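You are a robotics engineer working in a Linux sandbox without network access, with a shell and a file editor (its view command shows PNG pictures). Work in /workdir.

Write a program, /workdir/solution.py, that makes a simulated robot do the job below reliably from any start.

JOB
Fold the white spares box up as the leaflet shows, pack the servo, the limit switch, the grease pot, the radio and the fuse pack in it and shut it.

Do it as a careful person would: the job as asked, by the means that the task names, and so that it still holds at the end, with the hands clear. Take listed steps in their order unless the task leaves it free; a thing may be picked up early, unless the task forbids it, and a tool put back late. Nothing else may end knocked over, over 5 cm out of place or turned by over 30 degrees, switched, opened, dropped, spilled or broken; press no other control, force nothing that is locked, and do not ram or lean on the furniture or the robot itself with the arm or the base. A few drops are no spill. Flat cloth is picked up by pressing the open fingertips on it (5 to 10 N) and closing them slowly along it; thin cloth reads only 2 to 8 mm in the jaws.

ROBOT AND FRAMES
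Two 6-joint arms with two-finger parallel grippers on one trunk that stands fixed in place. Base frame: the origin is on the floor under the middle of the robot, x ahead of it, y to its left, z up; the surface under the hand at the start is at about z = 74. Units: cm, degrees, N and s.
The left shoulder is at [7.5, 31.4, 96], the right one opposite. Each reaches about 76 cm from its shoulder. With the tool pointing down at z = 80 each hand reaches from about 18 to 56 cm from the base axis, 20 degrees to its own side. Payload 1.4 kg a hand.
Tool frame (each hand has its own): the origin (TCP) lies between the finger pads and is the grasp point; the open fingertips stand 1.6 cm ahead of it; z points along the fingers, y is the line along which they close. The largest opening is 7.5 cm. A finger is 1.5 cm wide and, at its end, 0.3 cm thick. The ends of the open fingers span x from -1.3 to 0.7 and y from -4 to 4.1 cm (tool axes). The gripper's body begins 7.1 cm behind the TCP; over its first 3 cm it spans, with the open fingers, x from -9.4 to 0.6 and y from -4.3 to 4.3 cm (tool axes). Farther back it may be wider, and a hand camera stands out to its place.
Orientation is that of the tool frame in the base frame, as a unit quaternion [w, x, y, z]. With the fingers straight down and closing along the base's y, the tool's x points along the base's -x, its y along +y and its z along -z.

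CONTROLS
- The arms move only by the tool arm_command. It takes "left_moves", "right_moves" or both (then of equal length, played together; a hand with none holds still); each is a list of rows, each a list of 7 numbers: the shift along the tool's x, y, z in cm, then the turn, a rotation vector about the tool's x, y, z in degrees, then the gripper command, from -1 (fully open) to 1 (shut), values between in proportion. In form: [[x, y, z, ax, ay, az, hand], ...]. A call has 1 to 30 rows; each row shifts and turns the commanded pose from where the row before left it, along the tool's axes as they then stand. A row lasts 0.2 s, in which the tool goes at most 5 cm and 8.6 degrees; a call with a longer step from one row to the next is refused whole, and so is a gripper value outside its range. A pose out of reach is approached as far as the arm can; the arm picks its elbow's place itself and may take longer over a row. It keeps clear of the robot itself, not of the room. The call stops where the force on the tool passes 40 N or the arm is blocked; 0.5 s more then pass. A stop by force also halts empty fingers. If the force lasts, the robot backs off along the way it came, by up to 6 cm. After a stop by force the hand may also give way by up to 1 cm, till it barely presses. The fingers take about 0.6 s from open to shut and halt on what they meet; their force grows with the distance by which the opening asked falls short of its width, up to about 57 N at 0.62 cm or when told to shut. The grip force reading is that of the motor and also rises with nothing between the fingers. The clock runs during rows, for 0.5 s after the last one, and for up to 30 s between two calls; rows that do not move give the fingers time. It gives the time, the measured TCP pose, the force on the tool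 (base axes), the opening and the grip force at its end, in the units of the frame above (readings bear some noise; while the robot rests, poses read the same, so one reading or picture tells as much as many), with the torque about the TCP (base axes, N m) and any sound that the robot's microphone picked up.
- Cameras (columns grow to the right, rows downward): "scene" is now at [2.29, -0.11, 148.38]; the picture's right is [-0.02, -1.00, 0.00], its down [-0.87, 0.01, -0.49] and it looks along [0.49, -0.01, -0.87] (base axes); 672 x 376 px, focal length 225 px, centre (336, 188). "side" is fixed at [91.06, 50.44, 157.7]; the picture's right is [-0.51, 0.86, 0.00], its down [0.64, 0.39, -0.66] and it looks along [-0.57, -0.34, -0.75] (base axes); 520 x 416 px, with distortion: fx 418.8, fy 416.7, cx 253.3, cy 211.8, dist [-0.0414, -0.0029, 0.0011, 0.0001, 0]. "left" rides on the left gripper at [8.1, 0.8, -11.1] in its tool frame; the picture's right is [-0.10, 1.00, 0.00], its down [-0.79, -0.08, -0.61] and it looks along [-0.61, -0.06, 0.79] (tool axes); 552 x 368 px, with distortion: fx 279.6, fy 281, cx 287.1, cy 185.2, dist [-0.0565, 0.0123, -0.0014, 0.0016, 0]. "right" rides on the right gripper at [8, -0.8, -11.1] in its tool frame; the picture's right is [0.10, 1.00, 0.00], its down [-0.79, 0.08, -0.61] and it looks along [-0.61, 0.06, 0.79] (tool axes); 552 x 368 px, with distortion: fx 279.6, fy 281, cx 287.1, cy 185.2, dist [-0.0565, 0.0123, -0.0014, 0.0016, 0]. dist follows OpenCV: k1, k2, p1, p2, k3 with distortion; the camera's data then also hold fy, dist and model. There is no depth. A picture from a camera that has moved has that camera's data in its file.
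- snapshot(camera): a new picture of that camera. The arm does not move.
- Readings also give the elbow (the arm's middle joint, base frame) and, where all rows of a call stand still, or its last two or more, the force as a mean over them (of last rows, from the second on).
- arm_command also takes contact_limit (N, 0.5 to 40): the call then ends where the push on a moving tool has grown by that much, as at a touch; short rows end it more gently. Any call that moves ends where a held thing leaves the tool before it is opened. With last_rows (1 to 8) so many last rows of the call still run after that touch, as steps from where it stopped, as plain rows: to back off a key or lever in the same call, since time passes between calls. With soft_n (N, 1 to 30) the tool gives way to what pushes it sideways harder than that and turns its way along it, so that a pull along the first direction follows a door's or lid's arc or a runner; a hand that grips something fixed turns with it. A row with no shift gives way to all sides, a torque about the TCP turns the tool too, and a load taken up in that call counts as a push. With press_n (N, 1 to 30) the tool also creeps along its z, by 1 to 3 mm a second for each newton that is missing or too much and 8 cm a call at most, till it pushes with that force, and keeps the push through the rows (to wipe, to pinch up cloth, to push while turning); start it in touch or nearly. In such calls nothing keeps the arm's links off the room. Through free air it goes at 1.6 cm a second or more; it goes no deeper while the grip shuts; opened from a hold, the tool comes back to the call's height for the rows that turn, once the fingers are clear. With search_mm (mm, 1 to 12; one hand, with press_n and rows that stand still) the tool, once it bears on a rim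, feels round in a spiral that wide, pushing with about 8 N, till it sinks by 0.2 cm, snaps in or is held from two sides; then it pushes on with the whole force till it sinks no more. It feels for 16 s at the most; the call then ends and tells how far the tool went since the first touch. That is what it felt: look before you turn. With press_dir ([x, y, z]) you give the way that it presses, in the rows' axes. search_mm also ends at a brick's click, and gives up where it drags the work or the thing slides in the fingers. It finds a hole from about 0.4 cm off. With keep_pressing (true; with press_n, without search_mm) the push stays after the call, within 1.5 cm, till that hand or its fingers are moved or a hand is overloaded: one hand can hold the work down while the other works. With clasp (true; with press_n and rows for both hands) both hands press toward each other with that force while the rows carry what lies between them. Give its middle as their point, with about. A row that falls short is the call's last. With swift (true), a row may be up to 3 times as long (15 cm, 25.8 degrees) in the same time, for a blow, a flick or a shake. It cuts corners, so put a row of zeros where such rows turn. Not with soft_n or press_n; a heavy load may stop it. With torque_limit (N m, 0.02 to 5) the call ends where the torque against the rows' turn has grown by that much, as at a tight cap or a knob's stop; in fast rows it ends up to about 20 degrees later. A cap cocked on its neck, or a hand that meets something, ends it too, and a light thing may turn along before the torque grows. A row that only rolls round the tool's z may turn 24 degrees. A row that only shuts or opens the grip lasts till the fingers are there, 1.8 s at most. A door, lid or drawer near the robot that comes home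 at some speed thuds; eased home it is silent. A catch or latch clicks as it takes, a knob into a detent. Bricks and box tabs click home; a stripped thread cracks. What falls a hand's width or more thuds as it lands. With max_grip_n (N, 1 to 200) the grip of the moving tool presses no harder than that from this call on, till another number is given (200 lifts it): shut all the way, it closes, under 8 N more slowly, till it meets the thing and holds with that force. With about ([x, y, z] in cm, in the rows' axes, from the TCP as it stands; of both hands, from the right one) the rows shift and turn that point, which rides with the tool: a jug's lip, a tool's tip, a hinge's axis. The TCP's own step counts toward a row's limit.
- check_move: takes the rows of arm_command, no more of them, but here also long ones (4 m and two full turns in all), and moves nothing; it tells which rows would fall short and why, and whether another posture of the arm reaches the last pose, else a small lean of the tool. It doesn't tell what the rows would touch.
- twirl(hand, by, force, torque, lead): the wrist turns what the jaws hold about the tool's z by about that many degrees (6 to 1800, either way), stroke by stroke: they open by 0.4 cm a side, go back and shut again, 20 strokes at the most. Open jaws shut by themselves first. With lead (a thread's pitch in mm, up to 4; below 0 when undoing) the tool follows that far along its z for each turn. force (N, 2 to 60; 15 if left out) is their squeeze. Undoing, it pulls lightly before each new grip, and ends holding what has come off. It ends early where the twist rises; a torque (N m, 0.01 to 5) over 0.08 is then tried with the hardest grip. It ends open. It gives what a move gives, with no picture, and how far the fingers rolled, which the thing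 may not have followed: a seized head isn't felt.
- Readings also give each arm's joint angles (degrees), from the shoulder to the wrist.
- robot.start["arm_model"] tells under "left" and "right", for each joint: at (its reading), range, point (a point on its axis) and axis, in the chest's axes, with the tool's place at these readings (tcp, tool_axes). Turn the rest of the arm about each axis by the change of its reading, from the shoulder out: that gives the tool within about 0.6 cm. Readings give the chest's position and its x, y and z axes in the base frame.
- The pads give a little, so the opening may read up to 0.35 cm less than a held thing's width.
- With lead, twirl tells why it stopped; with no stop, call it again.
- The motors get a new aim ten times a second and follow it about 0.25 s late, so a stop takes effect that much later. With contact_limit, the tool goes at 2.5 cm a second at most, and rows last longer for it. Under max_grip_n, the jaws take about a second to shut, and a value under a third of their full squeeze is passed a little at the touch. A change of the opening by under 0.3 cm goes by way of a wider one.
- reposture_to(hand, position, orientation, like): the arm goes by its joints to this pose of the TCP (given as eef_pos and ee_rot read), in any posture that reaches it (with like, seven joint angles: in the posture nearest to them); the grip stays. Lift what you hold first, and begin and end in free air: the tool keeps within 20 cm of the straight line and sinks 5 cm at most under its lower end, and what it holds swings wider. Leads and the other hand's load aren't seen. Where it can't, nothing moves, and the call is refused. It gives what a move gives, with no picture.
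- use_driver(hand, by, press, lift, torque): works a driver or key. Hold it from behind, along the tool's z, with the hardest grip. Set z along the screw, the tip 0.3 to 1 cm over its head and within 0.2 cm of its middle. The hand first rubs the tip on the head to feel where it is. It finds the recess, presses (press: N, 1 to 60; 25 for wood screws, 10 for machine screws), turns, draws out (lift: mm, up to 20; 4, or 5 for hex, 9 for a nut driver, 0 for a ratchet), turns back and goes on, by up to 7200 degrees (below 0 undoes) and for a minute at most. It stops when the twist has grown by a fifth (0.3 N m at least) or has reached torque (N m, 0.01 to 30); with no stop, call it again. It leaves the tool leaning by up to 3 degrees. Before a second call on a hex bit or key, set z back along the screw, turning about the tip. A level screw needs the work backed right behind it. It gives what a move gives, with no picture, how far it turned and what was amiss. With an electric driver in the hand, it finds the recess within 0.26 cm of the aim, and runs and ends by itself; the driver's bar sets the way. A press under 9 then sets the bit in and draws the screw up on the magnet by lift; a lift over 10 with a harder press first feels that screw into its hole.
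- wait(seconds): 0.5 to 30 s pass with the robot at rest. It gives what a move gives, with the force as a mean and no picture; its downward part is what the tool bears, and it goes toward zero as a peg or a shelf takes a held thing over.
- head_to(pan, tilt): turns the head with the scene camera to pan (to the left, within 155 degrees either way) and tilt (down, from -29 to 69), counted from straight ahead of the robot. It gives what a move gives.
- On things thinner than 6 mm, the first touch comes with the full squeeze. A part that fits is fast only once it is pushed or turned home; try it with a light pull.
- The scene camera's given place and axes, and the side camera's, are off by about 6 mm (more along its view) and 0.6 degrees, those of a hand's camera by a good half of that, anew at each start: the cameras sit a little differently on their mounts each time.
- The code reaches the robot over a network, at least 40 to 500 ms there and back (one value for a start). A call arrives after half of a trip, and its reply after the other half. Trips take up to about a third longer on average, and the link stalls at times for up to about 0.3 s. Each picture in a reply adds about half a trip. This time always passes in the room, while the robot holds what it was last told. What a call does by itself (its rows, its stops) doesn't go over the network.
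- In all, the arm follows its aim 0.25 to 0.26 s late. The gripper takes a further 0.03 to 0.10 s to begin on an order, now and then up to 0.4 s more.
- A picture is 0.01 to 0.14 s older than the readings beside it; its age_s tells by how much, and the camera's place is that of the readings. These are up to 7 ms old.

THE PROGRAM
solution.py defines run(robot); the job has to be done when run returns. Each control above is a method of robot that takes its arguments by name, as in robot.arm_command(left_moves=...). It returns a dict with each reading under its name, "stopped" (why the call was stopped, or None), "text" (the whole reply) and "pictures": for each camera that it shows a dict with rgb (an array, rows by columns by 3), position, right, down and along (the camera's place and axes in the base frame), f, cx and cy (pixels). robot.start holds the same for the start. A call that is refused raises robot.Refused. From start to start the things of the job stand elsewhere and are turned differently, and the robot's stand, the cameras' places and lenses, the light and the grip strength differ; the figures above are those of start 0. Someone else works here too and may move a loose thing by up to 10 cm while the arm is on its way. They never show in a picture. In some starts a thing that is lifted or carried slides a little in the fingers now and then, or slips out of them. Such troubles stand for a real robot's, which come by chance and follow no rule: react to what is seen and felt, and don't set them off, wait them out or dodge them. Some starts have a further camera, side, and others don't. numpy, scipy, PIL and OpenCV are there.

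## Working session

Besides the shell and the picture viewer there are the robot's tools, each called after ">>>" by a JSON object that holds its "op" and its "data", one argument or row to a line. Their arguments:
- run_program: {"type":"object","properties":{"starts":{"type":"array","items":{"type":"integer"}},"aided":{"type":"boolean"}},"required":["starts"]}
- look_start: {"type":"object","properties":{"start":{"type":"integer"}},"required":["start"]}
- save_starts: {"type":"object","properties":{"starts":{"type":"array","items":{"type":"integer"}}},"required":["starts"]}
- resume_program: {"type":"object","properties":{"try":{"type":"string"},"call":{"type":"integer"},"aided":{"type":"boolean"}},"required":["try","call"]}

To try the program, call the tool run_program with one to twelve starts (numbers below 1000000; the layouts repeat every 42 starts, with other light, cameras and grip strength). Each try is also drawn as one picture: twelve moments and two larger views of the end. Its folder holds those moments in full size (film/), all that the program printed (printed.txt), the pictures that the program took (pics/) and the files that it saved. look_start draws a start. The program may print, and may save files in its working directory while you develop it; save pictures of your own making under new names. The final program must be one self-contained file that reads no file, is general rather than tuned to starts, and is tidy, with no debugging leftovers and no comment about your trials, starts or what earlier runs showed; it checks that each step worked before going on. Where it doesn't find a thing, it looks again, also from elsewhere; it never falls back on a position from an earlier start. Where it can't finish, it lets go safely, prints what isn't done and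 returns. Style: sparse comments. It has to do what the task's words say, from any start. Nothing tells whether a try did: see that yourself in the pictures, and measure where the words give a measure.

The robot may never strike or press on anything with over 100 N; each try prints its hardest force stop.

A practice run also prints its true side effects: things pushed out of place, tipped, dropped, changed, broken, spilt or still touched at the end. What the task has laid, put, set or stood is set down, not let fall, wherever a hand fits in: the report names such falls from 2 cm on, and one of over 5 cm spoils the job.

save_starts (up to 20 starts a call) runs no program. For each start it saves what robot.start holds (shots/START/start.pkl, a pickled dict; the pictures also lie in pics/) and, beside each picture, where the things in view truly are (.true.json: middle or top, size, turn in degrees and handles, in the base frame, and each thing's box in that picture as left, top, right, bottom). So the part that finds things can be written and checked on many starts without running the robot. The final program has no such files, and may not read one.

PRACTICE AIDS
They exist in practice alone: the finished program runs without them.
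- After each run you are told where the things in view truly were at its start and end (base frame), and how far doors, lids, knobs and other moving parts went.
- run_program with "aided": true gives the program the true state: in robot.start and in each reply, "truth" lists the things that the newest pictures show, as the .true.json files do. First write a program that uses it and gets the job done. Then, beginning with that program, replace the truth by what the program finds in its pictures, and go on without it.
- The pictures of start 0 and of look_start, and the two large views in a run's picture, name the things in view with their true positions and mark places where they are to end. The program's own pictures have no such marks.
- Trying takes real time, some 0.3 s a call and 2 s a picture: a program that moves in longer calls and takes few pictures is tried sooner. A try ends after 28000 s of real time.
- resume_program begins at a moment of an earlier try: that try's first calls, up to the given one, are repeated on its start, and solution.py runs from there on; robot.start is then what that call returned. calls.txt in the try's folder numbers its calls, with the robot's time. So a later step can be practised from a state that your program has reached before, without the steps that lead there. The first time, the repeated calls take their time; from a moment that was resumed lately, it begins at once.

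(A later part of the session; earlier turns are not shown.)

```bash
cd /workdir; cat src/bench.py src/plan.py src/lid.py src/job.py
```

```text
class Bench(Rig):
    """The robot together with what it knows of the box."""

    def __init__(self, robot):
        super().__init__(robot)
        self.B = None
        self.angles = {name: 0.0 for name in HINGES}
        self.edge = 0.0

    def rest_pose(self, arm):
        return hand_pose(np.eye(4), (25, 48 * arm.side, TABLE + 23), arm.side, twist=115 * arm.side)

    def height(self):
        """A height over the table that clears the box and the parts."""
        return max(4.0, 2 + footprint(self.angles)[:, 2].max())

    def parked(self, arm):
        return apart(arm.goal, self.rest_pose(arm))[0] < 3

    def park(self, *arms):
        goals = {arm: self.rest_pose(arm) for arm in arms or self.arms if not self.parked(arm) or arm.unsure}
        if goals:
            self.travel(goals, max(16, self.height()), OPEN)

    def find_blank(self):
        for pan, tilt in ((0, 57), (15, 50), (-15, 64)):
            self.take(self.robot.head_to(pan=pan, tilt=tilt))
            view = View(self.picture(), (0.6, 0.6))
            fit = max((Fit([view], B, {}, slide=3, reaches=(5, 3, 2)) for B in blank_guesses(view.picture)),
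                      key=lambda f: f.merit)
            if fit.share() > 0.6:
                return fit.B
        raise Trouble('the flat box was not found')

    def sight_from_hands(self, B):
        """Looks at the blank from many postures of both arms, and at the fingertips in the same pictures."""
        sightings, tips = [], []
        for arm in self.arms:
            pictures = []
            for goal in survey_poses(arm, B, 7):
                self.travel({arm: goal}, 5)
                pictures.append(self.picture(arm))
                seen = sight_blank(pictures[-1], B)
                if seen:
                    sightings.append((arm, arm.q, pictures[-1].given, *seen))
            mount = inv(arm.read) @ pictures[-1].given
            pixels = sight_tips(pictures, mount, arm.width)
            if pixels is not None:
                tips.append((arm, pictures[0], mount, arm.width, pixels))
            self.park(arm)
        return sightings, tips

    def survey(self):
        """Finds the blank and calibrates both arms and the head's camera on it."""
        self.park()
        B = self.find_blank()
        for _ in range(3):
            sightings, tips = self.sight_from_hands(B)
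            before, B = B, self.find_blank()
            if apart(before, B)[0] < 1 and all(sum(s[0] is arm for s in sightings) >= 4 for arm in self.arms):
                break
        else:
            raise Trouble('the hand cameras did not make out the blank')
        self.B = calibrate(self.arms, sightings, tips, B)
        view = View(self.picture(), (0.7, 0.7))
        self.scene_error = inv(view.picture.given) @ Fit([view], self.B, {}, slide=0.01, reaches=(7, 5, 3, 2)).cameras[0]
        view.picture.T = view.picture.given @ self.scene_error
        self.edge = table_edge(view.picture, self.B)

    def interpret(self, views, changed, slide):
        """Lays the box on the views: first its pose, by the panels that haven't moved, then the hinges that have."""
        moved = {n for name in changed for n in family(name)}
        among = [n for n in NAMES if n not in moved]
        angles = dict(self.angles)
        guesses = [self.B] + slid_poses(views if slide < 3 else views[-1:], self.B, angles, slide, 3 * slide + 2, among)
        if slide >= 3:
            guesses += [slid_poses(views, B, angles, 1.2, 4, among)[0] for B in guesses[1:]]
        fit = max((Fit(views, B, angles, slide=1.5, reaches=(6, 3), among=among) for B in guesses), key=lambda f: f.merit)
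        doubts = {n: 8 if n in changed else 2.5 for n in angles if n in changed or angles[n] > 2}
        options = likely_angles(views, fit.B, angles, changed) if changed else [angles]
        return max((Fit(views, fit.B, a, doubts, slide=0.5, reaches=(5, 3, 3)) for a in options), key=lambda f: f.worth(changed))

    def make_out(self, views, changed, slide):
        fit = self.interpret(views, changed, slide)
        if fit.share() < 0.7:
            fit = max(fit, self.interpret(views, changed, 7), key=lambda f: f.merit - 5 * apart(f.B, self.B)[0])
        return fit

    def look(self, *arms, changed=None, slide=1.5):
        """Updates the box's pose and angles. changed gives the range in which each moved hinge may now stand."""
        changed = changed or {}
        views = [View(self.picture(arm), (0.25, 0.12)) for arm in arms] + [View(self.picture(), (0.12, 0.2))]
        self.seen(views, changed, slide)
        fit = self.make_out(views, changed, slide)
        idle = [arm for arm in self.arms if not arm.busy and not self.parked(arm)]
        if idle and (fit.share() < 0.6 or any(fit.share(family(name), 12) < 0.68 for name in changed)):
            self.park(*idle)
            views[-1] = View(self.picture(), (0.12, 0.2))
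            self.seen(views, changed, slide)
            fit = self.make_out(views, changed, slide)
        if fit.share() < 0.42:
            raise Trouble('the box was not made out')
        self.B, self.angles = planar(*fit.B[:2, 3], yaw_of(fit.B), TABLE), fit.angles
        return fit


class Way:
    """One way to do a step: the hand's key poses in the box frame, what it costs and how it is carried out."""

    def __init__(self, cost, poses, width, touches=(), bears=None, **details):
        self.cost, self.poses, self.width, self.touches, self.bears = cost, np.array(poses), width, touches, bears
        self.arm = self.only = None
        self.fixed, self.margin = slice(None), 0.7
        self.__dict__.update(details)

    def clearance(self, angles):
        """How near the hand comes to the table and to the panels that it isn't meant to touch."""
        cloud, finger = hand_cloud(self.width)
        P = spread(self.poses[self.fixed], cloud)
        least = P[:, ~finger, 2].min()
        for name, T, hull in zip(NAMES, panel_poses(angles), HULLS):
            if T[2, 2] < 0.995 or apply(T, vec(*hull[0], 0))[2] > 1:
                Q = apply(inv(T), P[:, ~finger] if name in self.touches else P)
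                out = np.maximum(np.r_[hull.min(0), 0] - Q, Q - np.r_[hull.max(0), CARD])
                least = min(least, np.linalg.norm(np.maximum(out, 0), axis=-1).min())
        return least

    def clear(self, angles):
        return self.clearance(angles) > self.margin


def standing_walls(angles):
    return [name for name in ('side+', 'side-') if angles[name] > 50]


class Planner(Bench):
    """Chooses among the ways to do a step, and shifts the box where none is in reach."""

    def __init__(self, robot):
        super().__init__(robot)
        self.loose = {}
        self.bounds = None

    def claim_space(self):
        """The box may be moved within the span of the blank and the parts, but no farther from the robot."""
        P = apply(self.B, footprint({}))
        ys = np.r_[P[:, 1], [T[1, 3] for T in self.loose.values()]]
        self.bounds = (vec(15, ys.min() - 1), vec(P[:, 0].max() + 1.5, ys.max() + 1))

    def part_gap(self, P, but=()):
        return gap_to({name: T for name, T in self.loose.items() if name not in but}, P)

    def costs(self, ways, boxes, margin):
        """The cost of each way with each arm at each pose of the box; infinite where it can't be done."""
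        table = np.full((len(boxes), len(ways), 2), np.inf)
        for j, way in enumerate(ways):
            poses = boxes[:, None] @ way.poses
            fine = self.part_gap(spread(poses, hand_points(way.width)), way.touches).min(1) > 0.6
            if way.bears is not None:
                fine &= spread(boxes, way.bears[None])[:, 0, 0] > self.edge + margin / 2
            for k, arm in enumerate(self.arms):
                if way.only in (None, arm):
                    room = arm.room(poses, way.width).min(1)
                    table[:, j, k] = np.where(fine & (room > margin), way.cost + 0.3 * np.maximum(12 - room, 0), np.inf)
        return table

    def places(self):
        """Poses to which the box can be slid, nearest first, with the cost of going there."""
        turns = np.arange(-60, 61, 6) if standing_walls(self.angles) else [0]
        steps = np.array(list(itertools.product(np.arange(-14, 9, 2), np.arange(-21, 22, 3), turns)))
        cost = np.linalg.norm(steps * vec(1, 0.8, 0.35), axis=1)
        x, y, yaw = self.B[0, 3], self.B[1, 3], yaw_of(self.B)
        rim = footprint(self.angles)
        weight = rim.mean(0)[None]
        start = self.part_gap(apply(self.B, rim))
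        for i in np.argsort(cost)[1:]:
            path = np.array([planar(*(vec(x, y, yaw) + s * steps[i]), TABLE) for s in (0.25, 0.5, 0.75, 1)])
            P = spread(path, rim)
            if (P[-1, :, :2] > self.bounds[0]).all() and (P[-1, :, :2] < self.bounds[1]).all() \
                    and min(path[-1, 0, 3] - 2, spread(path[-1], weight)[0, 0]) > self.edge + 4.5:
                overhang = max(0, self.edge + 10 - path[-1, 0, 3])
                yield path[-1], cost[i] + overhang + 8 * max(0, min(start, 1) - self.part_gap(P).min())

    def better_place(self, steps):
        """The cost of sliding the box to where all these steps can be done, and that pose; None if there is none."""
        best, least = None, np.inf
        places = self.places()
        while True:
            batch = list(itertools.islice(places, 60))
            if not batch or min(cost for _, cost in batch) > least:
                return least, best
            boxes = np.array([B for B, _ in batch])
            total = sum(self.costs(ways, boxes, 6).min((1, 2)) for ways in steps) + [cost for _, cost in batch]
            if total.min() < least:
                best, least = boxes[total.argmin()], total.min()

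    def best(self, ways):
        """The best of the ways with the box where it is, or None."""
        table = self.costs(ways, self.B[None], 3)[0]
        if not np.isfinite(table).any():
            return None
        j, k = np.unravel_index(table.argmin(), table.shape)
        ways[j].arm = self.arms[k]
        return ways[j]

    def easiest(self, options):
        """The key of those steps that are in reach, or else of those for which the box has to move least."""
        options = {key: [[w for w in step if w.clear(self.angles)] for step in steps] for key, steps in options.items()}
        ready = [key for key, steps in options.items() if all(map(self.best, steps))]
        return ready[0] if ready else min(options, key=lambda key: self.better_place(options[key])[0] if all(options[key]) else np.inf)

    def choose(self, *steps, later=()):
        """The best way for each step. If the box has to move for them, it is put where the later steps can be done too."""
        steps, later = ([[w for w in step if w.clear(self.angles)] for step in s] for s in (steps, later))
        later = [step for step in later if step]
        for _ in range(5 if all(steps) else 0):
            best = [self.best(ways) for ways in steps]
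            if all(best) and self.B[0, 3] > self.edge + 5:
                return best if len(best) > 1 else best[0]
            goals = (self.better_place(steps + later[:n])[1] for n in range(len(later), -1, -1))
            goal = next((B for B in goals if B is not None), None)
            if goal is None:
                break
            self.slide_box(goal)
        raise Trouble('no way was found to reach the box')


def lid_pose(back, lid):
    return panel_poses({'back': back, 'lid': lid})[NAMES.index('lid')]


def behind(poses, width, v):
    """Whether a hand stays on the lid's side of v, which leaves the other hand room at the front wall."""
    return spread(np.array(poses), hand_points(width))[..., 1].min() > v


def hoisting_ways(arm, angles):
    """The hand takes a wing, leaning back, and turns with the lid and the back wall as it raises them."""
    ways, start = [], lid_pose(angles['back'], angles['lid'])
    for (c, s), v, side, lean, most in itertools.product(SIDES.items(), (21, 24, 27), (1, -1), (0, 15, 28, 38), (48, 56)):
        tilt = about_crease(hinge_frame('wing' + c), angles['wing' + c] - 90)
        grip = tilt @ hand_pose(np.eye(4), (s * 8.2, v, 2.3), side, 0, lean * side)
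        poses = [start @ grip] + [lid_pose(a, 0) @ grip for a in np.linspace(0, most, 5)[1:]] + [shift(0, 0, 3) @ start @ grip]
        if behind(poses, 3.0, 2):
            ways.append(Way((56 - most) / 3, poses, 3.0, ['wing' + c], only=arm, fixed=[0, -1], most=most, grip=grip))
    return ways


def fingertip_path(angles, slopes, leans, reaches):
    """The lid's poses at these slopes, and the (x, z) from the back crease of a fingertip that pushes it."""
    backs = np.interp(slopes, (slopes[0], max(98, slopes[0] + 25)), (angles['back'], 90))
    lids = np.array([lid_pose(b, a - b) for a, b in zip(slopes, backs)])
    along = np.radians(np.maximum(slopes, 90 - leans))
    out, off = np.c_[np.cos(along), np.sin(along)], np.c_[np.sin(along), -np.cos(along)]
    ends = spread(lids, vec(0, 31.35, 0)[None])[:, 0, 1:] - (9.15, 0)
    return lids, ends - reaches[:, None] * out + np.interp(slopes + leans, (90, 120, 190), (0.6, 0.3, 0.15))[:, None] * off


def pushing_way(cost, arm, poses, widths, slopes, lids):
    """A way along these poses, begun from behind the lid, if no more than a fingertip touches the lid."""
    for T, width, lid, slope in zip(poses, widths, lids, slopes):
        cloud, finger = hand_cloud(round(width, 1))
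        Q = apply(inv(lid) @ T, cloud)
        if slope < 120 and (np.maximum(-Q[:, 2], Q[:, 1] - 31.4) < np.where(finger, -0.7, 1)).any():
            return []
    entry = shift(0, 3.5, 0) @ poses[0]
    return [Way(cost, [shift(0, 0, 6) @ entry, entry, *poses], 0.0, NAMES, only=arm, fixed=[0, 1], slopes=slopes, widths=widths)]


def raising_ways(arm, angles):
    """Shut jaws go under the lid's end and follow it up, till the back wall stands."""
    start = angles['back'] + angles['lid'] - 2
    slopes = np.linspace(start, 104, int((104 - start) / 6) + 2)
    ways = []
    for lean in (40, 27, 15):
        lids, tips = fingertip_path(angles, slopes, np.full(len(slopes), lean), np.interp(slopes, (start + 10, 120), (2.2, 6)))
        for twist, side, u in itertools.product((-90, -45, 0, 45), (1, -1), (-3, 0, 3)):
            poses = [pose(rot((-lean, 0, 0)), (u, x + 9.15, z)) @ hand_pose(np.eye(4), (0, 0, 0), side, twist=twist) for x, z in tips]
            ways += pushing_way(abs(u) / 3 + (40 - lean) / 20, arm, poses, 0 * slopes, slopes, lids) if behind(poses, 0.0, 2) else []
    return ways


def closing_ways(arm, angles):
    """One fingertip follows the lid over and slides toward its hinge; the other one opens out to stand behind the back wall."""
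    start, H = angles['back'] + angles['lid'] - 2, hinge_frame('back')
    slopes = np.r_[np.linspace(start, 158, int((158 - start) / 6) + 2), 164, 170, 178]
    ways = []
    for first in (40, 27, 15):
        leans = np.interp(slopes, (80, 125), (first, 33))
        lids, tips = fingertip_path(angles, slopes, leans, np.interp(slopes, (50, 90, 118, 158), (2.2, 4.5, 12, 11.3)))
        others = tips + np.interp(slopes, (90, 118), (0.01, 6.9))[:, None] * np.c_[cos(leans), -sin(leans)]
        others[slopes >= 158] = 0.3, 3.7
        for y, side, pitch in itertools.product((-3, 0, 3), (1, -1), (-12, 0, 12, 24)):
            poses, widths = zip(*[jaw_pose(H, a, b, y, side, pitch) for a, b in zip(tips, others)])
            ways += pushing_way(abs(y) / 2 + abs(pitch) / 12 + (40 - first) / 20, arm, poses, widths, slopes, lids)
    return ways


def guiding_ways(arm, angles):
    """Shut jaws stand against the outside of the front wall, then bend the flap in over it, then bear on the lid."""
    H = hinge_frame('front')
    flaps = [panel_poses({'back': 90, 'lid': slope - 90, 'flap': flap})[NAMES.index('flap')]
             for slope, flap in ((158, min(angles['flap'], 85)), (159, 112), (170, 110))]
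    face = [apply(inv(H) @ T, (0, 33.65, -0.25))[[0, 2]] for T in flaps]
    tips = [(2.4, 8), (2.4, 3.8), (0.4, 3.8), (3.2, face[0][1] + 0.6), *face, (0.6, 7), (0, 10), (-2.6, 9), (-2.6, 5.2)]
    ways = []
    for y, side, pitch, lean in itertools.product((-2, 0, 2), (1, -1), (-12, 0, 12, 24), (42, 34)):
        poses = [hand_pose(H, (x, y, z), side, -lean, pitch) for x, z in tips]
        ways.append(Way(abs(y) / 2 + abs(pitch) / 12 + (42 - lean) / 6, poses, 0.0, NAMES, only=arm))
    return ways


class Closer(Packer):
    def slope(self):
        return self.angles['back'] + self.angles['lid']

    def hoist(self, way):
        """Raises the lid by a wing, so that it comes to rest off the table."""
        arm = way.arm
        self.approach(arm, self.B @ way.poses[0], 3, 3.0)
        self.jaws(arm, 0, rest=4, max_grip_n=200)
        arc = [self.B @ lid_pose(a, 0) @ way.grip for a in np.linspace(0, way.most, 9)]
        self.go(arm, *arc[1:], speed=6)
        self.take(self.robot.wait(seconds=6))
        self.go(arm, *arc[:2:-1], speed=6)
        self.jaws(arm, 2.5, rest=2)
        self.go(arm, arm.goal @ shift(0, 0, -4))
        self.angles['back'] = 20

    def push(self, way, last):
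        """Goes behind the lid and pushes it to this slope. Tells whether it gave way."""
        arm, poses = way.arm, self.B @ way.poses
        self.travel({arm: poses[0]}, self.height(), way.widths[0])
        self.go(arm, poses[1], speed=8)
        self.settle(arm, 0.2)
        goals = [(T, width) for T, width, slope in zip(poses[2:], way.widths, way.slopes) if slope <= last]
        for k in range(0, len(goals), 2):
            if self.go(arm, *goals[k:k + 2], speed=5) or apart(arm.now, arm.goal)[0] > 2.2:
                return False
        return True

    def back_off(self, way, slope):
        """Lets the lid come back to about this slope, and takes the hand away behind it."""
        arm, poses = way.arm, self.B @ way.poses[2:]
        reached = np.argmin([apart(T, arm.goal)[0] for T in poses])
        first = min(np.searchsorted(way.slopes, slope), reached)
        self.go(arm, *list(zip(poses, way.widths))[first:reached + 1][::-1], speed=7)
        self.go(arm, self.B @ shift(0, 5, 0) @ inv(self.B) @ arm.goal)

    def raise_back(self, way):
        self.push(way, 104)
        self.take(self.robot.wait(seconds=8))
        self.back_off(way, 36)
        self.angles['back'] = 60

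    def tuck_flap(self, push, guide):
        """Brings the lid over and its flap in behind the front wall, and presses it home."""
        back, front, poses = push.arm, guide.arm, self.B @ guide.poses
        self.hover(front, poses[0], 0.0)
        self.go(front, poses[1], speed=6)
        self.settle(front, 0.2)
        self.go(front, poses[2], speed=3)
        self.settle(front)
        if not self.push(push, 158):
            self.back_off(push, 80)
            self.go(front, poses[1], poses[0], speed=8)
            return
        self.settle(back, 0.2)
        self.go(front, poses[1], poses[0], poses[3], speed=8)
        self.settle(front, 0.2)
        self.go(front, poses[4], poses[5], speed=3)
        for arm in (front, back, front):
            self.settle(arm, 0.2)
        down = list(zip(self.B @ push.poses[-3:], push.widths[-3:]))
        self.play({back: self.track(back, down[:2], 3), front: self.track(front, [poses[6]], 2.5)})
        self.go(back, down[2], speed=3)
        self.go(front, *poses[7:10], speed=7)
        self.go(front, poses[10], speed=3)
        self.press(front, (2.5, 2.5))
        self.take(self.robot.wait(seconds=10))
        self.go(back, self.B @ shift(0, 2.5, 6) @ inv(self.B) @ back.goal)
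        self.lift_off(front, 6)
        self.go(front, self.B @ shift(0, -7, 2) @ inv(self.B) @ front.goal)


EARS = {'back ear-': 158, 'back ear+': 158, 'front ear-': 142, 'front ear+': 142}  # how far each is bent


class Job(Closer):
    def stages(self):
        return [('find the blank and the parts', self.take_in), ('fold up the side walls', self.fold_sides),
                ('fold in the ears', self.fold_ears), ('fold up the front wall and tuck it in', self.fold_front),
                ('fold up the wings and the flap', self.fold_lid), ('pack the parts', self.pack_parts),
                ('raise the back wall', self.fold_back), ('shut the lid', self.shut_lid)]

    def take_in(self):
        self.survey()
        self.loose = {name: self.spot(name) for name in PARTS}
        self.claim_space()

    def raise_flaps(self, flaps):
        """Folds up each flap, given with how far to bend it and where it may rest; those in reach come first."""
        while flaps:
            name = self.easiest({name: [sweeping_ways(name, self.angles)] for name in flaps})
            self.raise_flap(name, *flaps.pop(name))

    def fold_sides(self):
        self.raise_flaps({'side+': (142, 74), 'side-': (142, 74)})

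    def ear_steps(self, name, arm):
        """One hand turns the ear, while the other one holds the card down well away from it."""
        end = 'front' if arm is self.front_arm() else 'back'
        depths = (20.5, 22) if name.startswith(end) else (36, 38)
        return ear_ways(arm, name, self.angles, EARS[name]), holding_ways(self.other(arm), end, depths)

    def fold_ears(self):
        front, back = self.front_arm(), self.back_arm()
        for _ in range(10):
            names = [name for name, most in EARS.items() if self.angles[name] < 0.5 * most]
            if not names:
                return
            jobs = [(name, back) for name in names if 'back' in name] + [(name, front) for name in names]
            options = {job: self.ear_steps(*job) for job in jobs}
            job = self.easiest(options)
            self.fold_ear(job[0], *self.choose(*options[job]))
        raise Trouble('the ears did not fold in')

    def fold_front(self):
        arm = self.front_arm()
        holds, tucks = holding_ways(self.other(arm), 'front', (22, 24.5)), tucking_ways(arm)
        for _ in range(12):
            front, roll, lifts = self.angles['front'], self.angles['roll'], lifting_ways(arm, self.angles)
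            if front < 8 and roll < 15:
                self.raise_flap('roll', 0, 15, later=[holds, lifts, tucks])
            elif front + roll < 115 and (front < 30 or roll < 46):
                self.lift_front(*self.choose(lifts, holds, later=[tucks]))
            elif self.tuck_roll(*self.choose(tucks, holds)):
                self.seat_top(self.choose(seating_ways(arm)))
                self.release(arm)
                self.look(arm)
                return
        raise Trouble('the tabs of the front wall did not click in')

    def fold_lid(self):
        self.raise_flaps({'wing+': (171, 91), 'wing-': (171, 91), 'flap': (122, 55)})

    def pack_parts(self):
        for name in PARTS:
            self.pack(name)

    def fold_back(self):
        front, back = self.front_arm(), self.back_arm()
        for _ in range(5):
            if self.slope() > 30:
                return
            low = self.slope() < 8
            ways = hoisting_ways(back, self.angles) if low else raising_ways(back, self.angles)
            later = [raising_ways(back, self.angles), closing_ways(back, {'back': 40, 'lid': 0}), guiding_ways(front, self.angles)]
            way, hold = self.choose(ways, seating_ways(front), later=later)
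            self.seat_top(hold)
            (self.hoist if low else self.raise_back)(way)
            self.park(back)
            self.release(front)
            self.park()
            self.look(changed={'back': (0, 40 if low else 80), 'lid': (-10, 30)})
        raise Trouble('the back wall did not come up')

    def shut_lid(self):
        for _ in range(4):
            self.tuck_flap(*self.choose(closing_ways(self.back_arm(), self.angles), guiding_ways(self.front_arm(), self.angles)))
            self.angles.update(back=80, lid=30)
            self.park()
            self.take(self.robot.wait(seconds=10))
            self.look(changed={'back': (30, 90), 'lid': (0, 95)})
            if self.slope() > 174:
                return
        raise Trouble('the lid did not stay shut')

    def give_up(self):
        """Lets go of whatever the hands hold, and takes them away."""
        for arm in self.arms:
            if self.parked(arm):
                continue
            arm.start_afresh()
            if arm.squeeze > 10 and arm.width > 1.4:
                self.go(arm, shift(0, 0, TABLE + 1.5 - arm.now[2, 3]) @ arm.goal, speed=2.5, contact_limit=12)
            self.jaws(arm, min(arm.width + 2, OPEN), max_grip_n=200)
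            self.go(arm, shift(0, 0, 6) @ arm.goal, speed=5)
        self.park()


def run(robot):
    job = Job(robot)
    stages = job.stages()
    try:
        while stages:
            stages[0][1]()
            del stages[0]
        print('The box is folded, packed and shut.')
    except (Trouble, robot.Refused) as trouble:
        print(f'Stopped, as {trouble}. Not done:', '; '.join(text for text, _ in stages))
        try:
            job.give_up()
        except (Trouble, robot.Refused):
            print('The hands could not be taken to their resting places.')
```

```bash
cd /workdir; cat src/folds.py
```

```text
LEVEL = -2.5  # the roll that puts one fingertip on the card and the other on the table
GRIPPED = 0.12  # shut jaws read wider than this with card between them
SPOTS = {'side': (-6, 0, 6), 'wing': (-2, 0, 2), 'flap': (-4, 0, 4), 'roll': (-2, 0, 2), 'fron': (-3, 0, 3)}


def crease_frames(name, angles):
    """Hinge frames at the places along a flap where a hand may work."""
    return [hinge_frame(name, angles) @ shift(0, y + {'wing+': 1.2, 'wing-': -1.2}.get(name, 0), 0) for y in SPOTS[name[:4]]]


def about_crease(H, degrees):
    """The turn that folds the panel of this hinge frame on by so many degrees."""
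    return turn_about(apply(H, (0, 0, CARD / 2)), -H[:3, 1] * degrees)


def jaw_pose(frame, inner, outer, y, side, pitch):
    """The pose and opening that put the two fingertips at these (x, z) of a frame."""
    (a, b), (c, d) = inner, outer
    return hand_pose(frame, ((a + c) / 2, y, (b + d) / 2), side, bearing(d - b, c - a), pitch), float(np.hypot(c - a, d - b))


def rolled(way, anchor, roll, width):
    """The hand's pose in the box frame with one fingertip on the card, anchor cm inside the crease."""
    return hand_pose(way.H, (-anchor, 0, CARD), way.side, roll, way.pitch, at=TIP - vec(0, way.side * width / 2, 0))


def tip_loads(way, outer):
    """The push of each fingertip, when the one outside the flap bears this share."""
    return vec(1 - outer, outer)[::way.side] * 26


def sweeping_ways(name, angles):
    """One fingertip bears on the card inside a flap, while the hand rolls about it and the other one lifts the flap."""
    length, angle = panel_length(name), np.clip(angles[name], 0, 90)
    outer = length * cos(angle) + 0.4 + 0.7 * sin(angle)
    anchor = 1.25 if name == 'roll' else min(7.4 - outer, length + 1.3)
    tops = (43,) if name == 'roll' else (29,) if angle < 8 else (42, 33) if angle < 50 else (35,)
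    ways = []
    for H, side, pitch, top in itertools.product(crease_frames(name, angles), (1, -1), (-12, 0, 12, 24), tops):
        way = Way(abs(pitch) / (5 if angle < 8 else 12) + (tops[0] - top) / 4, [], 6.0, family(name), apply(H, (-anchor, 0, 0)),
                  H=H, side=side, pitch=pitch, top=top, anchor=anchor, span=anchor + outer, length=length, angle=angle)
        start = rolled(way, anchor, 0, way.span)
        way.poses = np.array([shift(0, 0, length * sin(angle) + 2) @ start, start, rolled(way, anchor, top / 2, way.span - 1),
                              rolled(way, anchor, top, 4)])
        if name == 'roll':
            way.touches = way.touches + ['front ear+', 'front ear-']
            way.cost += abs(H[0, 3]) + 3 * (pitch < 10) - abs(pitch) / 8
        ways.append(way)
    return ways


def ear_ways(arm, name, angles, most):
    """The jaws take an ear from above and turn it in. To reach farther, they may hold its wall upright meanwhile."""
    H, wall, ways = hinge_frame(name), PANELS[name][0], []
    up, out = H[:3, 1] * np.sign(H[0, 1] * H[0, 3]), H[:3, 0]
    edge_on = pose(np.array([np.cross(out, up), out, up]).T, apply(H, (0, 0, CARD / 2)))
    turns = np.r_[np.linspace(angles[name], most, 12), np.linspace(0.9 * most, 0.58 * most, 4)]
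    for first, last in ((angles[wall],) * 2, (92, 88)):
        walls = np.interp(turns - angles[name], (0, 40), (first, last))
        ears = np.array([panel_poses({wall: a, name: b})[NAMES.index(name)] for a, b in zip(walls, turns)])
        for side, pitch in itertools.product((1, -1), (-15, 0, 12, 24, 33)):
            path = ears @ hand_pose(edge_on, (0, 3.2, 0.5), side, 0, pitch)
            entry = shift(np.sign(H[0, 3]) * 3.8 * (cos(angles[wall]) - cos(first)), 0, 0) @ path[0]
            ways.append(Way(abs(pitch) / 12 + (first == 92), [shift(0, 0, 3) @ entry, entry, *path[:12:2], path[11]], 2.5,
                            [name, wall], only=arm, path=path))
    return ways


def drawing_ways(angles, move):
    """The hand takes a wall that stands, or else bears on the floor with both fingertips."""
    ways = []
    for name in standing_walls(angles):
        for H, side, pitch in itertools.product(crease_frames(name, angles), (1, -1), (-12, 0, 12, 24, 33)):
            T = about_crease(H, angles[name] - 90) @ hand_pose(H, (0, 0, 2.8), side, 0, pitch)
            lifted = [shift(0, 0, 3) @ T, move @ shift(0, 0, 4.5) @ T]
            ways.append(Way(abs(pitch) / 12, [T, move @ T] + lifted, 3.0, family(name), fixed=[0, 2]))
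    for u, v, twist, pitch in itertools.product((-4, 0, 4), (1, 5), range(0, 360, 30), (0, 15, 28)) if not ways else ():
        T = hand_pose(np.eye(4), (u, v, CARD), 1, 0, pitch, twist)
        ways.append(Way(pitch / 12 + abs(u) / 4, [T, move @ T, shift(0, 0, 3) @ T], 7.5, fixed=[0, 2]))
    return ways


def holding_ways(arm, end, depths):
    """Shut jaws bear on the card at these distances from one end of the floor, leaning away from it."""
    H = hinge_frame(end)
    ways = []
    for x, y, side, pitch in itertools.product(depths, (-3, 0, 3), (1, -1), (0, 14, 26)):
        T = hand_pose(H, (-x, y, CARD), side, 26, pitch)
        ways.append(Way(pitch / 12 + abs(y) / 6 + (max(depths) - x) / 2, [T, shift(0, 0, 7) @ T], 0.0, only=arm, bears=T[:3, 3]))
    return ways


def seating_ways(arm):
    """Shut jaws bear on the top of the front wall, and leave the room over the box free."""
    ways = []
    for twist, pitch in itertools.product(range(0, 360, 30), (0, 12, 24)):
        T = hand_pose(np.eye(4), (0, -8.85, 5.2), 1, 0, pitch, twist)
        if apply(T, hand_points(0.0))[:, 1].max() < -2:
            ways.append(Way(pitch / 24 + abs(sin(twist)), [T, shift(0, 0, 7) @ T], 0.0, NAMES, only=arm, bears=T[:3, 3]))
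    return ways


def carried(grip, start, front, lean):
    """Where a hand that took the upright roll-over at one angle of the front wall goes, for another one and a lean inward."""
    inner = NAMES.index('inner')
    before, after = (panel_poses({'front': f, 'roll': 90 + tilt - f})[inner] for f, tilt in ((start, 0), (front, lean)))
    return after @ inv(before) @ grip


def lifting_ways(arm, angles):
    """The jaws take the roll-over, crease it by leaning inward, and draw the front wall up by it."""
    start, ways = max(angles['front'], 0), []
    rise = shift(0, WALL * (1 - cos(start)), WALL * sin(start))
    for H, side, pitch, lean in itertools.product(rise @ np.array(crease_frames('roll', {})), (1, -1), (-12, 0, 12, 24), (42, 34)):
        poses = [hand_pose(H, tip, side, 0, pitch) for tip in ((2.5, 0, 0.4), (2.5, 0, 3.5), (0, 0, 2.7))]
        poses += [carried(poses[2], start, front, lean) for front in (0, 45, 85)]
        ways.append(Way(abs(pitch) / 12 + (42 - lean) / 4, poses + [poses[4] @ shift(0, 0, -4)], 3.0,
                        family('front') + ['front ear+', 'front ear-'], only=arm, H=H, side=side, pitch=pitch, lean=lean))
    return ways


def tucking_tips():
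    """The (x, z) of the fingertip that folds the roll-over down, and of the one that backs the front wall.

    The wall is set nearly upright first, and leans out a little till the roll-over has passed over the ears.
    """
    tips = [((8, 7.2), (9, 7.2)), ((0.6, 7.5), (6.4, 3.4)), ((-0.7, 8), (3, 4.1)), ((-2.4, 8.3), (0.9, 4.4))]
    for a in range(62, 173, 10):
        x, z, radius = (np.interp(a, (62, 115, 170), values) for values in ((0.8, 0.9, -0.45), (5.7, 5.6, 5.45), (3.75, 3.5, 3.3)))
        inner = x - radius * sin(a) + 0.15 * cos(a), z + radius * cos(a) + 0.15 * sin(a)
        tips.append((inner, (0.3 + 0.7 * max(x, 0), np.clip(inner[1] - 0.3, 2.2, 3.9))))
    return tips


def tucking_ways(arm):
    """The jaws fold the roll-over down near one end; then the hand leans along the wall and its body bears on the top."""
    H = hinge_frame('front')
    ways = []
    for side, pitch in itertools.product((1, -1), (-24, -12, 0, 12, 24)):
        path = [jaw_pose(H, *tips, 4.5 * side, side, pitch) for tips in tucking_tips()]
        seat = hand_pose(H, (-0.35, 4.5 * side, 3.3), side, 0, -30)
        poses = [path[k][0] for k in (0, 1, 2, 3, 8, -1)] + [seat, shift(0, 0, 3) @ path[0][0], shift(0, 0, 5) @ seat]
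        ways.append(Way(abs(pitch) / 12, poses, 4.2, NAMES, only=arm, fixed=[0, 1], path=path, seat=seat))
    return ways


class Folder(Planner):
    def hover(self, arm, goal, width):
        """Takes a hand to the goal over the top of the box, after taking the other one out of the way."""
        other = self.other(arm)
        if not (other.busy or self.parked(other)):
            self.park(other)
        self.travel({arm: goal}, self.height(), width)

    def approach(self, arm, goal, above, width, **options):
        self.hover(arm, shift(0, 0, above) @ goal, width)
        self.go(arm, goal, speed=4, **options)
        self.settle(arm)

    def lift_off(self, arm, cm):
        """Takes the load off a hand that bears down, and raises it."""
        rows = self.track(arm, [shift(0, 0, 0.02 * arm.load.sum()) @ arm.goal], 10, rest=2, load=(0, 0))
        arm.load = np.zeros(2)
        self.play({arm: rows + self.track(arm, [shift(0, 0, cm + 0.5) @ arm.goal], 10)[1:]}, max_grip_n=200)

    def slide_box(self, goal):
        """Draws the box over the table, as far toward the goal as one hand reaches."""
        for share in (1, 0.6, 0.3):
            end = blend(self.B, goal, share)
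            ways = drawing_ways(self.angles, inv(self.B) @ end)
            way = self.best([w for w in ways if w.clear(self.angles)])
            if way:
                break
        else:
            raise Trouble('the box could not be moved')
        arm, start = way.arm, self.B @ way.poses[0]
        if way.touches:
            self.approach(arm, start, 3, 3.0)
            self.jaws(arm, 0, rest=4, max_grip_n=200)
        else:
            self.approach(arm, shift(0, 0, 0.4) @ start, 1.5, OPEN)
            self.press(arm, (4, 4), 0.4)
        touch, move = arm.now, end @ inv(self.B)
        self.go(arm, move @ arm.goal, speed=5)
        miss = (move @ touch - arm.now)[:3, 3]
        self.go(arm, shift(miss[0], miss[1], 0) @ arm.goal, speed=3)
        moved = arm.now @ inv(touch) @ self.B
        self.B = planar(*moved[:2, 3], yaw_of(moved), TABLE)
        if way.touches:
            self.let_go(arm)
        else:
            arm.goal = shift(*(arm.now[:2, 3] - arm.goal[:2, 3]), 0) @ arm.goal
            self.lift_off(arm, 5)
        self.look(arm, slide=2.5)

    def set_down(self, way):
        """Puts the fingertips on either side of a flap's edge and bears down. Tells whether that went well."""
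        arm, flat = way.arm, way.angle < 8
        start = self.B @ rolled(way, way.anchor, LEVEL, way.span)
        self.approach(arm, shift(0, 0, 0.45) @ start, way.length * sin(way.angle) + 1.2, way.span)
        if flat:
            self.press(arm, (4.5, 4.5), 0.45)
            self.go(arm, (arm.goal @ shift(0, -0.55 * way.side, 0), way.span - 1.2), rest=3, max_grip_n=20)
            way.anchor = np.clip(arm.width - way.length * cos(way.angle), way.anchor - 0.7, way.anchor)
        stopped = self.press(arm, tip_loads(way, 0.4 * flat), 0.45 * (not flat))
        way.sunk = way.level = (self.B @ rolled(way, way.anchor, LEVEL, arm.width) - arm.goal)[2, 3]
        way.origin = 0.0
        way.origin = self.inside(way) - way.anchor
        return not stopped

    def inside(self, way):
        """How far inside the crease the inner fingertip stands."""
        return -apply(inv(self.B @ way.H) @ way.arm.now, TIP - vec(0, way.side * way.arm.width / 2, 0))[0] - way.origin

    def roll_to(self, way, roll, width, jaws=None, pull=0.3, **options):
        """Rolls the hand about its inner fingertip, and keeps that one's push up."""
        way.sunk += 0.7 * self.sinking(way.arm)
        way.roll = roll
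        goal = shift(0, 0, -way.sunk) @ self.B @ rolled(way, way.anchor + pull, roll, width)
        options.setdefault('load', tip_loads(way, 0))
        return self.go(way.arm, goal, speed=2.5, width=jaws or width, **options)

    def prise(self, way):
        """Rolls the hand while its jaws pinch the edge of a flap that lies flat."""
        arm = way.arm
        jaws = arm.width - 1.2
        stopped = self.roll_to(way, LEVEL, arm.width - 0.1, jaws, 0, load=arm.load, rest=2, max_grip_n=14)
        for roll in np.linspace(LEVEL, way.top, int(way.top / 6) + 2)[1:]:
            if stopped or arm.squeeze < 1.5:
                break
            stopped = self.roll_to(way, roll, arm.width, jaws, 0.1, max_grip_n=14 if roll < 19 else 11)
        return not stopped

    def roll_up(self, way, most):
        """Rolls the hand while its jaws press on a raised flap's edge; lays the flap over once the edge has slid up the pad."""
        arm = way.arm
        for roll in np.linspace(LEVEL, way.top, 5):
            steep = np.degrees(np.arcsin(min(sin(way.angle) + way.anchor / way.length * sin(roll - LEVEL), sin(79))))
            width = way.anchor * cos(roll) + way.length * cos(steep)
            jaws = max(width - 1.2, way.anchor * cos(roll) + 0.85)
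            if self.roll_to(way, roll, width, jaws if roll == LEVEL or jaws < arm.opening - 0.32 else arm.opening,
                            rest=4 * (roll == LEVEL), max_grip_n=12 if steep > 52 else 8.5):
                return False
        inside = self.inside(way)
        if arm.width - inside * cos(roll) > way.length * cos(64) or inside < 2.6:
            return True
        radius = min(0.75 * way.length, inside * sin(way.top))
        for angle in np.arange(roll + 85, most + 12, 12).clip(0, most):
            turned = about_crease(np.eye(4), angle)
            tip, edge = (apply(turned, (r, 0, z))[[0, 2]] + (inside, -CARD) for r, z in ((radius, 0), (way.length, CARD)))
            if edge @ tip < 0:
                break
            if self.roll_to(way, bearing(tip[1], tip[0]), np.linalg.norm(tip), pull=0.8, max_grip_n=30):
                return False
        return True

    def sweep(self, way, most):
        """Works a flap up as far as one placing of the hand allows, and keeps it there so that the fold sets."""
        arm = way.arm
        if self.set_down(way) and (self.prise(way) if way.angle < 8 else self.roll_up(way, most)):
            self.take(self.robot.wait(seconds=5))
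            span = min(way.anchor + way.length + 0.3, OPEN)
            steps = ((way.roll, arm.width + 0.5, way.sunk - 0.1), (way.roll / 2, span, way.level - 0.15), (4, span, way.level - 0.3))
            self.go(arm, *[(shift(0, 0, -sunk) @ self.B @ rolled(way, way.anchor, r, w), w) for r, w, sunk in steps],
                    speed=7, load=arm.load / 2)
        else:
            self.jaws(arm, min(arm.width + 2, OPEN), max_grip_n=200)
        self.lift_off(arm, way.length + 1)

    def stand_up(self, way, length, angle, rise=0.0):
        """Takes a half raised flap between the jaws, which set it upright as they shut."""
        arm, H = way.arm, self.B @ way.H
        depth = min(length * sin(angle) - 0.25, 2.4)
        low = length * sin(angle) + CARD / 2 - depth
        ends = length * cos(angle), low * cos(angle) / sin(angle)
        outer = max(ends) + (0.7 if angle < 45 else 1.3)
        inner = min(ends) - 1.3 if angle > 30 else -0.5
        self.approach(arm, hand_pose(H, ((outer + inner) / 2, 0, low), way.side, 0, way.pitch), depth + 1, outer - inner)
        self.jaws(arm, 0, rest=3, max_grip_n=9)
        tips = [((length - depth / sin(a) / 2) * cos(a), 0, (length + rise) * sin(a) + CARD / 2 - depth)
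                for a in np.linspace(angle, 90, 5)[1:]]
        self.go(arm, *[hand_pose(H, tip, way.side, 0, way.pitch) for tip in tips], speed=2.5, max_grip_n=22)
        self.jaws(arm, 0, rest=2, max_grip_n=200)
        return arm.squeeze > 10 and GRIPPED < arm.width < 0.45

    def fold_ear(self, name, way, hold):
        arm, path = way.arm, self.B @ way.path
        self.hold_down(hold)
        self.approach(arm, self.B @ way.poses[1], 3, 4.0)
        self.go(arm, (path[0], 1.5), (path[0], 0), speed=3, rest=4, max_grip_n=200)
        changed = {PANELS[name][0]: (30, 100)}
        if arm.width > GRIPPED:
            self.go(arm, *path[1:12], speed=8)
            changed = {name: (55 if arm.width > GRIPPED else -10, 120)}
            self.take(self.robot.wait(seconds=4))
            self.go(arm, *path[12:], speed=8)
        self.let_go(arm)
        self.release(hold.arm)
        self.look(arm, changed=changed)

    def raise_flap(self, name, most, enough, later=()):
        """Folds up a flap that lies on the table, till it rests at enough degrees. A way that gains nothing is dropped."""
        dropped = set()
        for _ in range(16):
            before = self.angles[name]
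            if before >= enough - len(dropped):
                return
            ways = sweeping_ways(name, self.angles)
            ahead = later or [sweeping_ways(name, {**self.angles, name: 75})]
            try:
                way = self.choose([w for w in ways if (w.side, w.pitch) not in dropped], later=ahead)
            except Trouble:
                way = self.choose(ways, later=ahead)
            self.sweep(way, most)
            self.look(way.arm, changed={name: (0, 105 if most else 50)})
            if self.angles[name] < before + 2:
                dropped.add((way.side, way.pitch))
        raise Trouble(f'the {name} did not fold up')

    def let_go(self, arm, width=2.5, rise=4.5):
        self.jaws(arm, width, rest=2)
        self.go(arm, shift(0, 0, rise) @ arm.goal)

    def front_arm(self):
        return self.arms[int(self.B[1, 1] > 0)]

    def back_arm(self):
        return self.other(self.front_arm())

    def hold_down(self, way, force=14):
        self.approach(way.arm, shift(0, 0, 0.4) @ self.B @ way.poses[0], 1.5, 0.0)
        self.press(way.arm, (force / 2, force / 2), 0.4)
        way.arm.busy = True

    def seat_top(self, way):
        """Presses the top of the front wall down as far as it goes, and keeps the box held by it."""
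        self.hold_down(way, 16)
        for force in (14, 9):
            self.press(way.arm, (force, force))
            self.take(self.robot.wait(seconds=4))

    def release(self, arm):
        self.lift_off(arm, 7)
        arm.busy = False

    def lift_front(self, way, hold):
        """Creases the roll-over and draws the front wall up by it."""
        arm, start = way.arm, max(self.angles['front'], 0)
        self.hold_down(hold)
        held = self.stand_up(way, panel_length('roll'), start + self.angles['roll'], 0.5)
        if held:
            grip = inv(self.B) @ arm.goal
            bend = [(start * (1 - s), way.lean * s) for s in np.linspace(0, 1, 7)[1:]]
            for part, seconds in ((bend, 6), ([(a, way.lean) for a in np.linspace(0, 85, 9)[1:]], 4)):
                self.go(arm, *[self.B @ carried(grip, start, *angles) for angles in part], speed=5)
                self.take(self.robot.wait(seconds=seconds))
            held = arm.width > GRIPPED
            self.go(arm, *[self.B @ carried(grip, start, a, way.lean) for a in (72, 60, 48)], speed=6)
        self.jaws(arm, 3.0, rest=2)
        self.go(arm, arm.goal @ shift(0, 0, -4.5))
        self.release(hold.arm)
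        self.look(arm, changed={'front': (25, 65), 'roll': (40, 90)} if held else {'front': (0, 60), 'roll': (0, 90)})
        if self.angles['roll'] < 25:
            self.angles['roll'] = min(self.angles['roll'], 7)  # too low for the jaws: it has to be prised up further

    def roll_over(self, way):
        """Folds the roll-over down over the ears. Tells whether it went in without a jam."""
        arm, path = way.arm, [(self.B @ T, width) for T, width in way.path]
        self.approach(arm, path[0][0], 2, path[0][1])
        self.go(arm, *path[1:4], speed=4, max_grip_n=200)
        for goal in path[4:]:
            self.go(arm, goal, speed=3)
            for _ in range(3):
                if max(arm.force[2], arm.squeeze) < 21:
                    break
                self.take(self.robot.wait(seconds=3))
            if arm.force[2] > 26:
                return False
            arm.trim = arm.trim + 0.7 * vec(1, 1, arm.force[2] < 17) * (apply(arm.goal, TIP) - apply(arm.now, TIP))
        return True

    def click_in(self, way):
        """Holds the roll-over in with the jaws, and presses on its top with the hand's body."""
        arm = way.arm
        for width in (0.86, 0.78, 0.92):
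            self.jaws(arm, 0.6, rest=16)
            arm.trim = np.zeros(3)
            self.go(arm, self.B @ way.seat, speed=5, width=1.4)
            self.settle(arm, 0.25)
            self.jaws(arm, width, rest=5)
            self.go(arm, rest=28, press_n=30, press_dir=(-arm.read[2, :3]).tolist())
            self.jaws(arm, 1.3, rest=10)
            self.pin_aim(arm)
            if 'click' in self.heard:
                return

    def tuck_roll(self, way, hold):
        """Folds the roll-over down and presses its tabs into their slots. Tells whether they clicked."""
        self.hold_down(hold)
        self.heard = ''
        if self.roll_over(way):
            self.click_in(way)
        self.let_go(way.arm, max(way.arm.width, 3.0), 7)
        self.release(hold.arm)
        clicked = 'click' in self.heard
        if clicked:
            self.angles.update({'front': 90, 'roll': 180, 'side+': 89, 'side-': 89, 'front ear+': 90, 'front ear-': 90})
        self.look(way.arm, changed=None if clicked else {'front': (0, 95), 'roll': (30, 135)})
        return clicked
```

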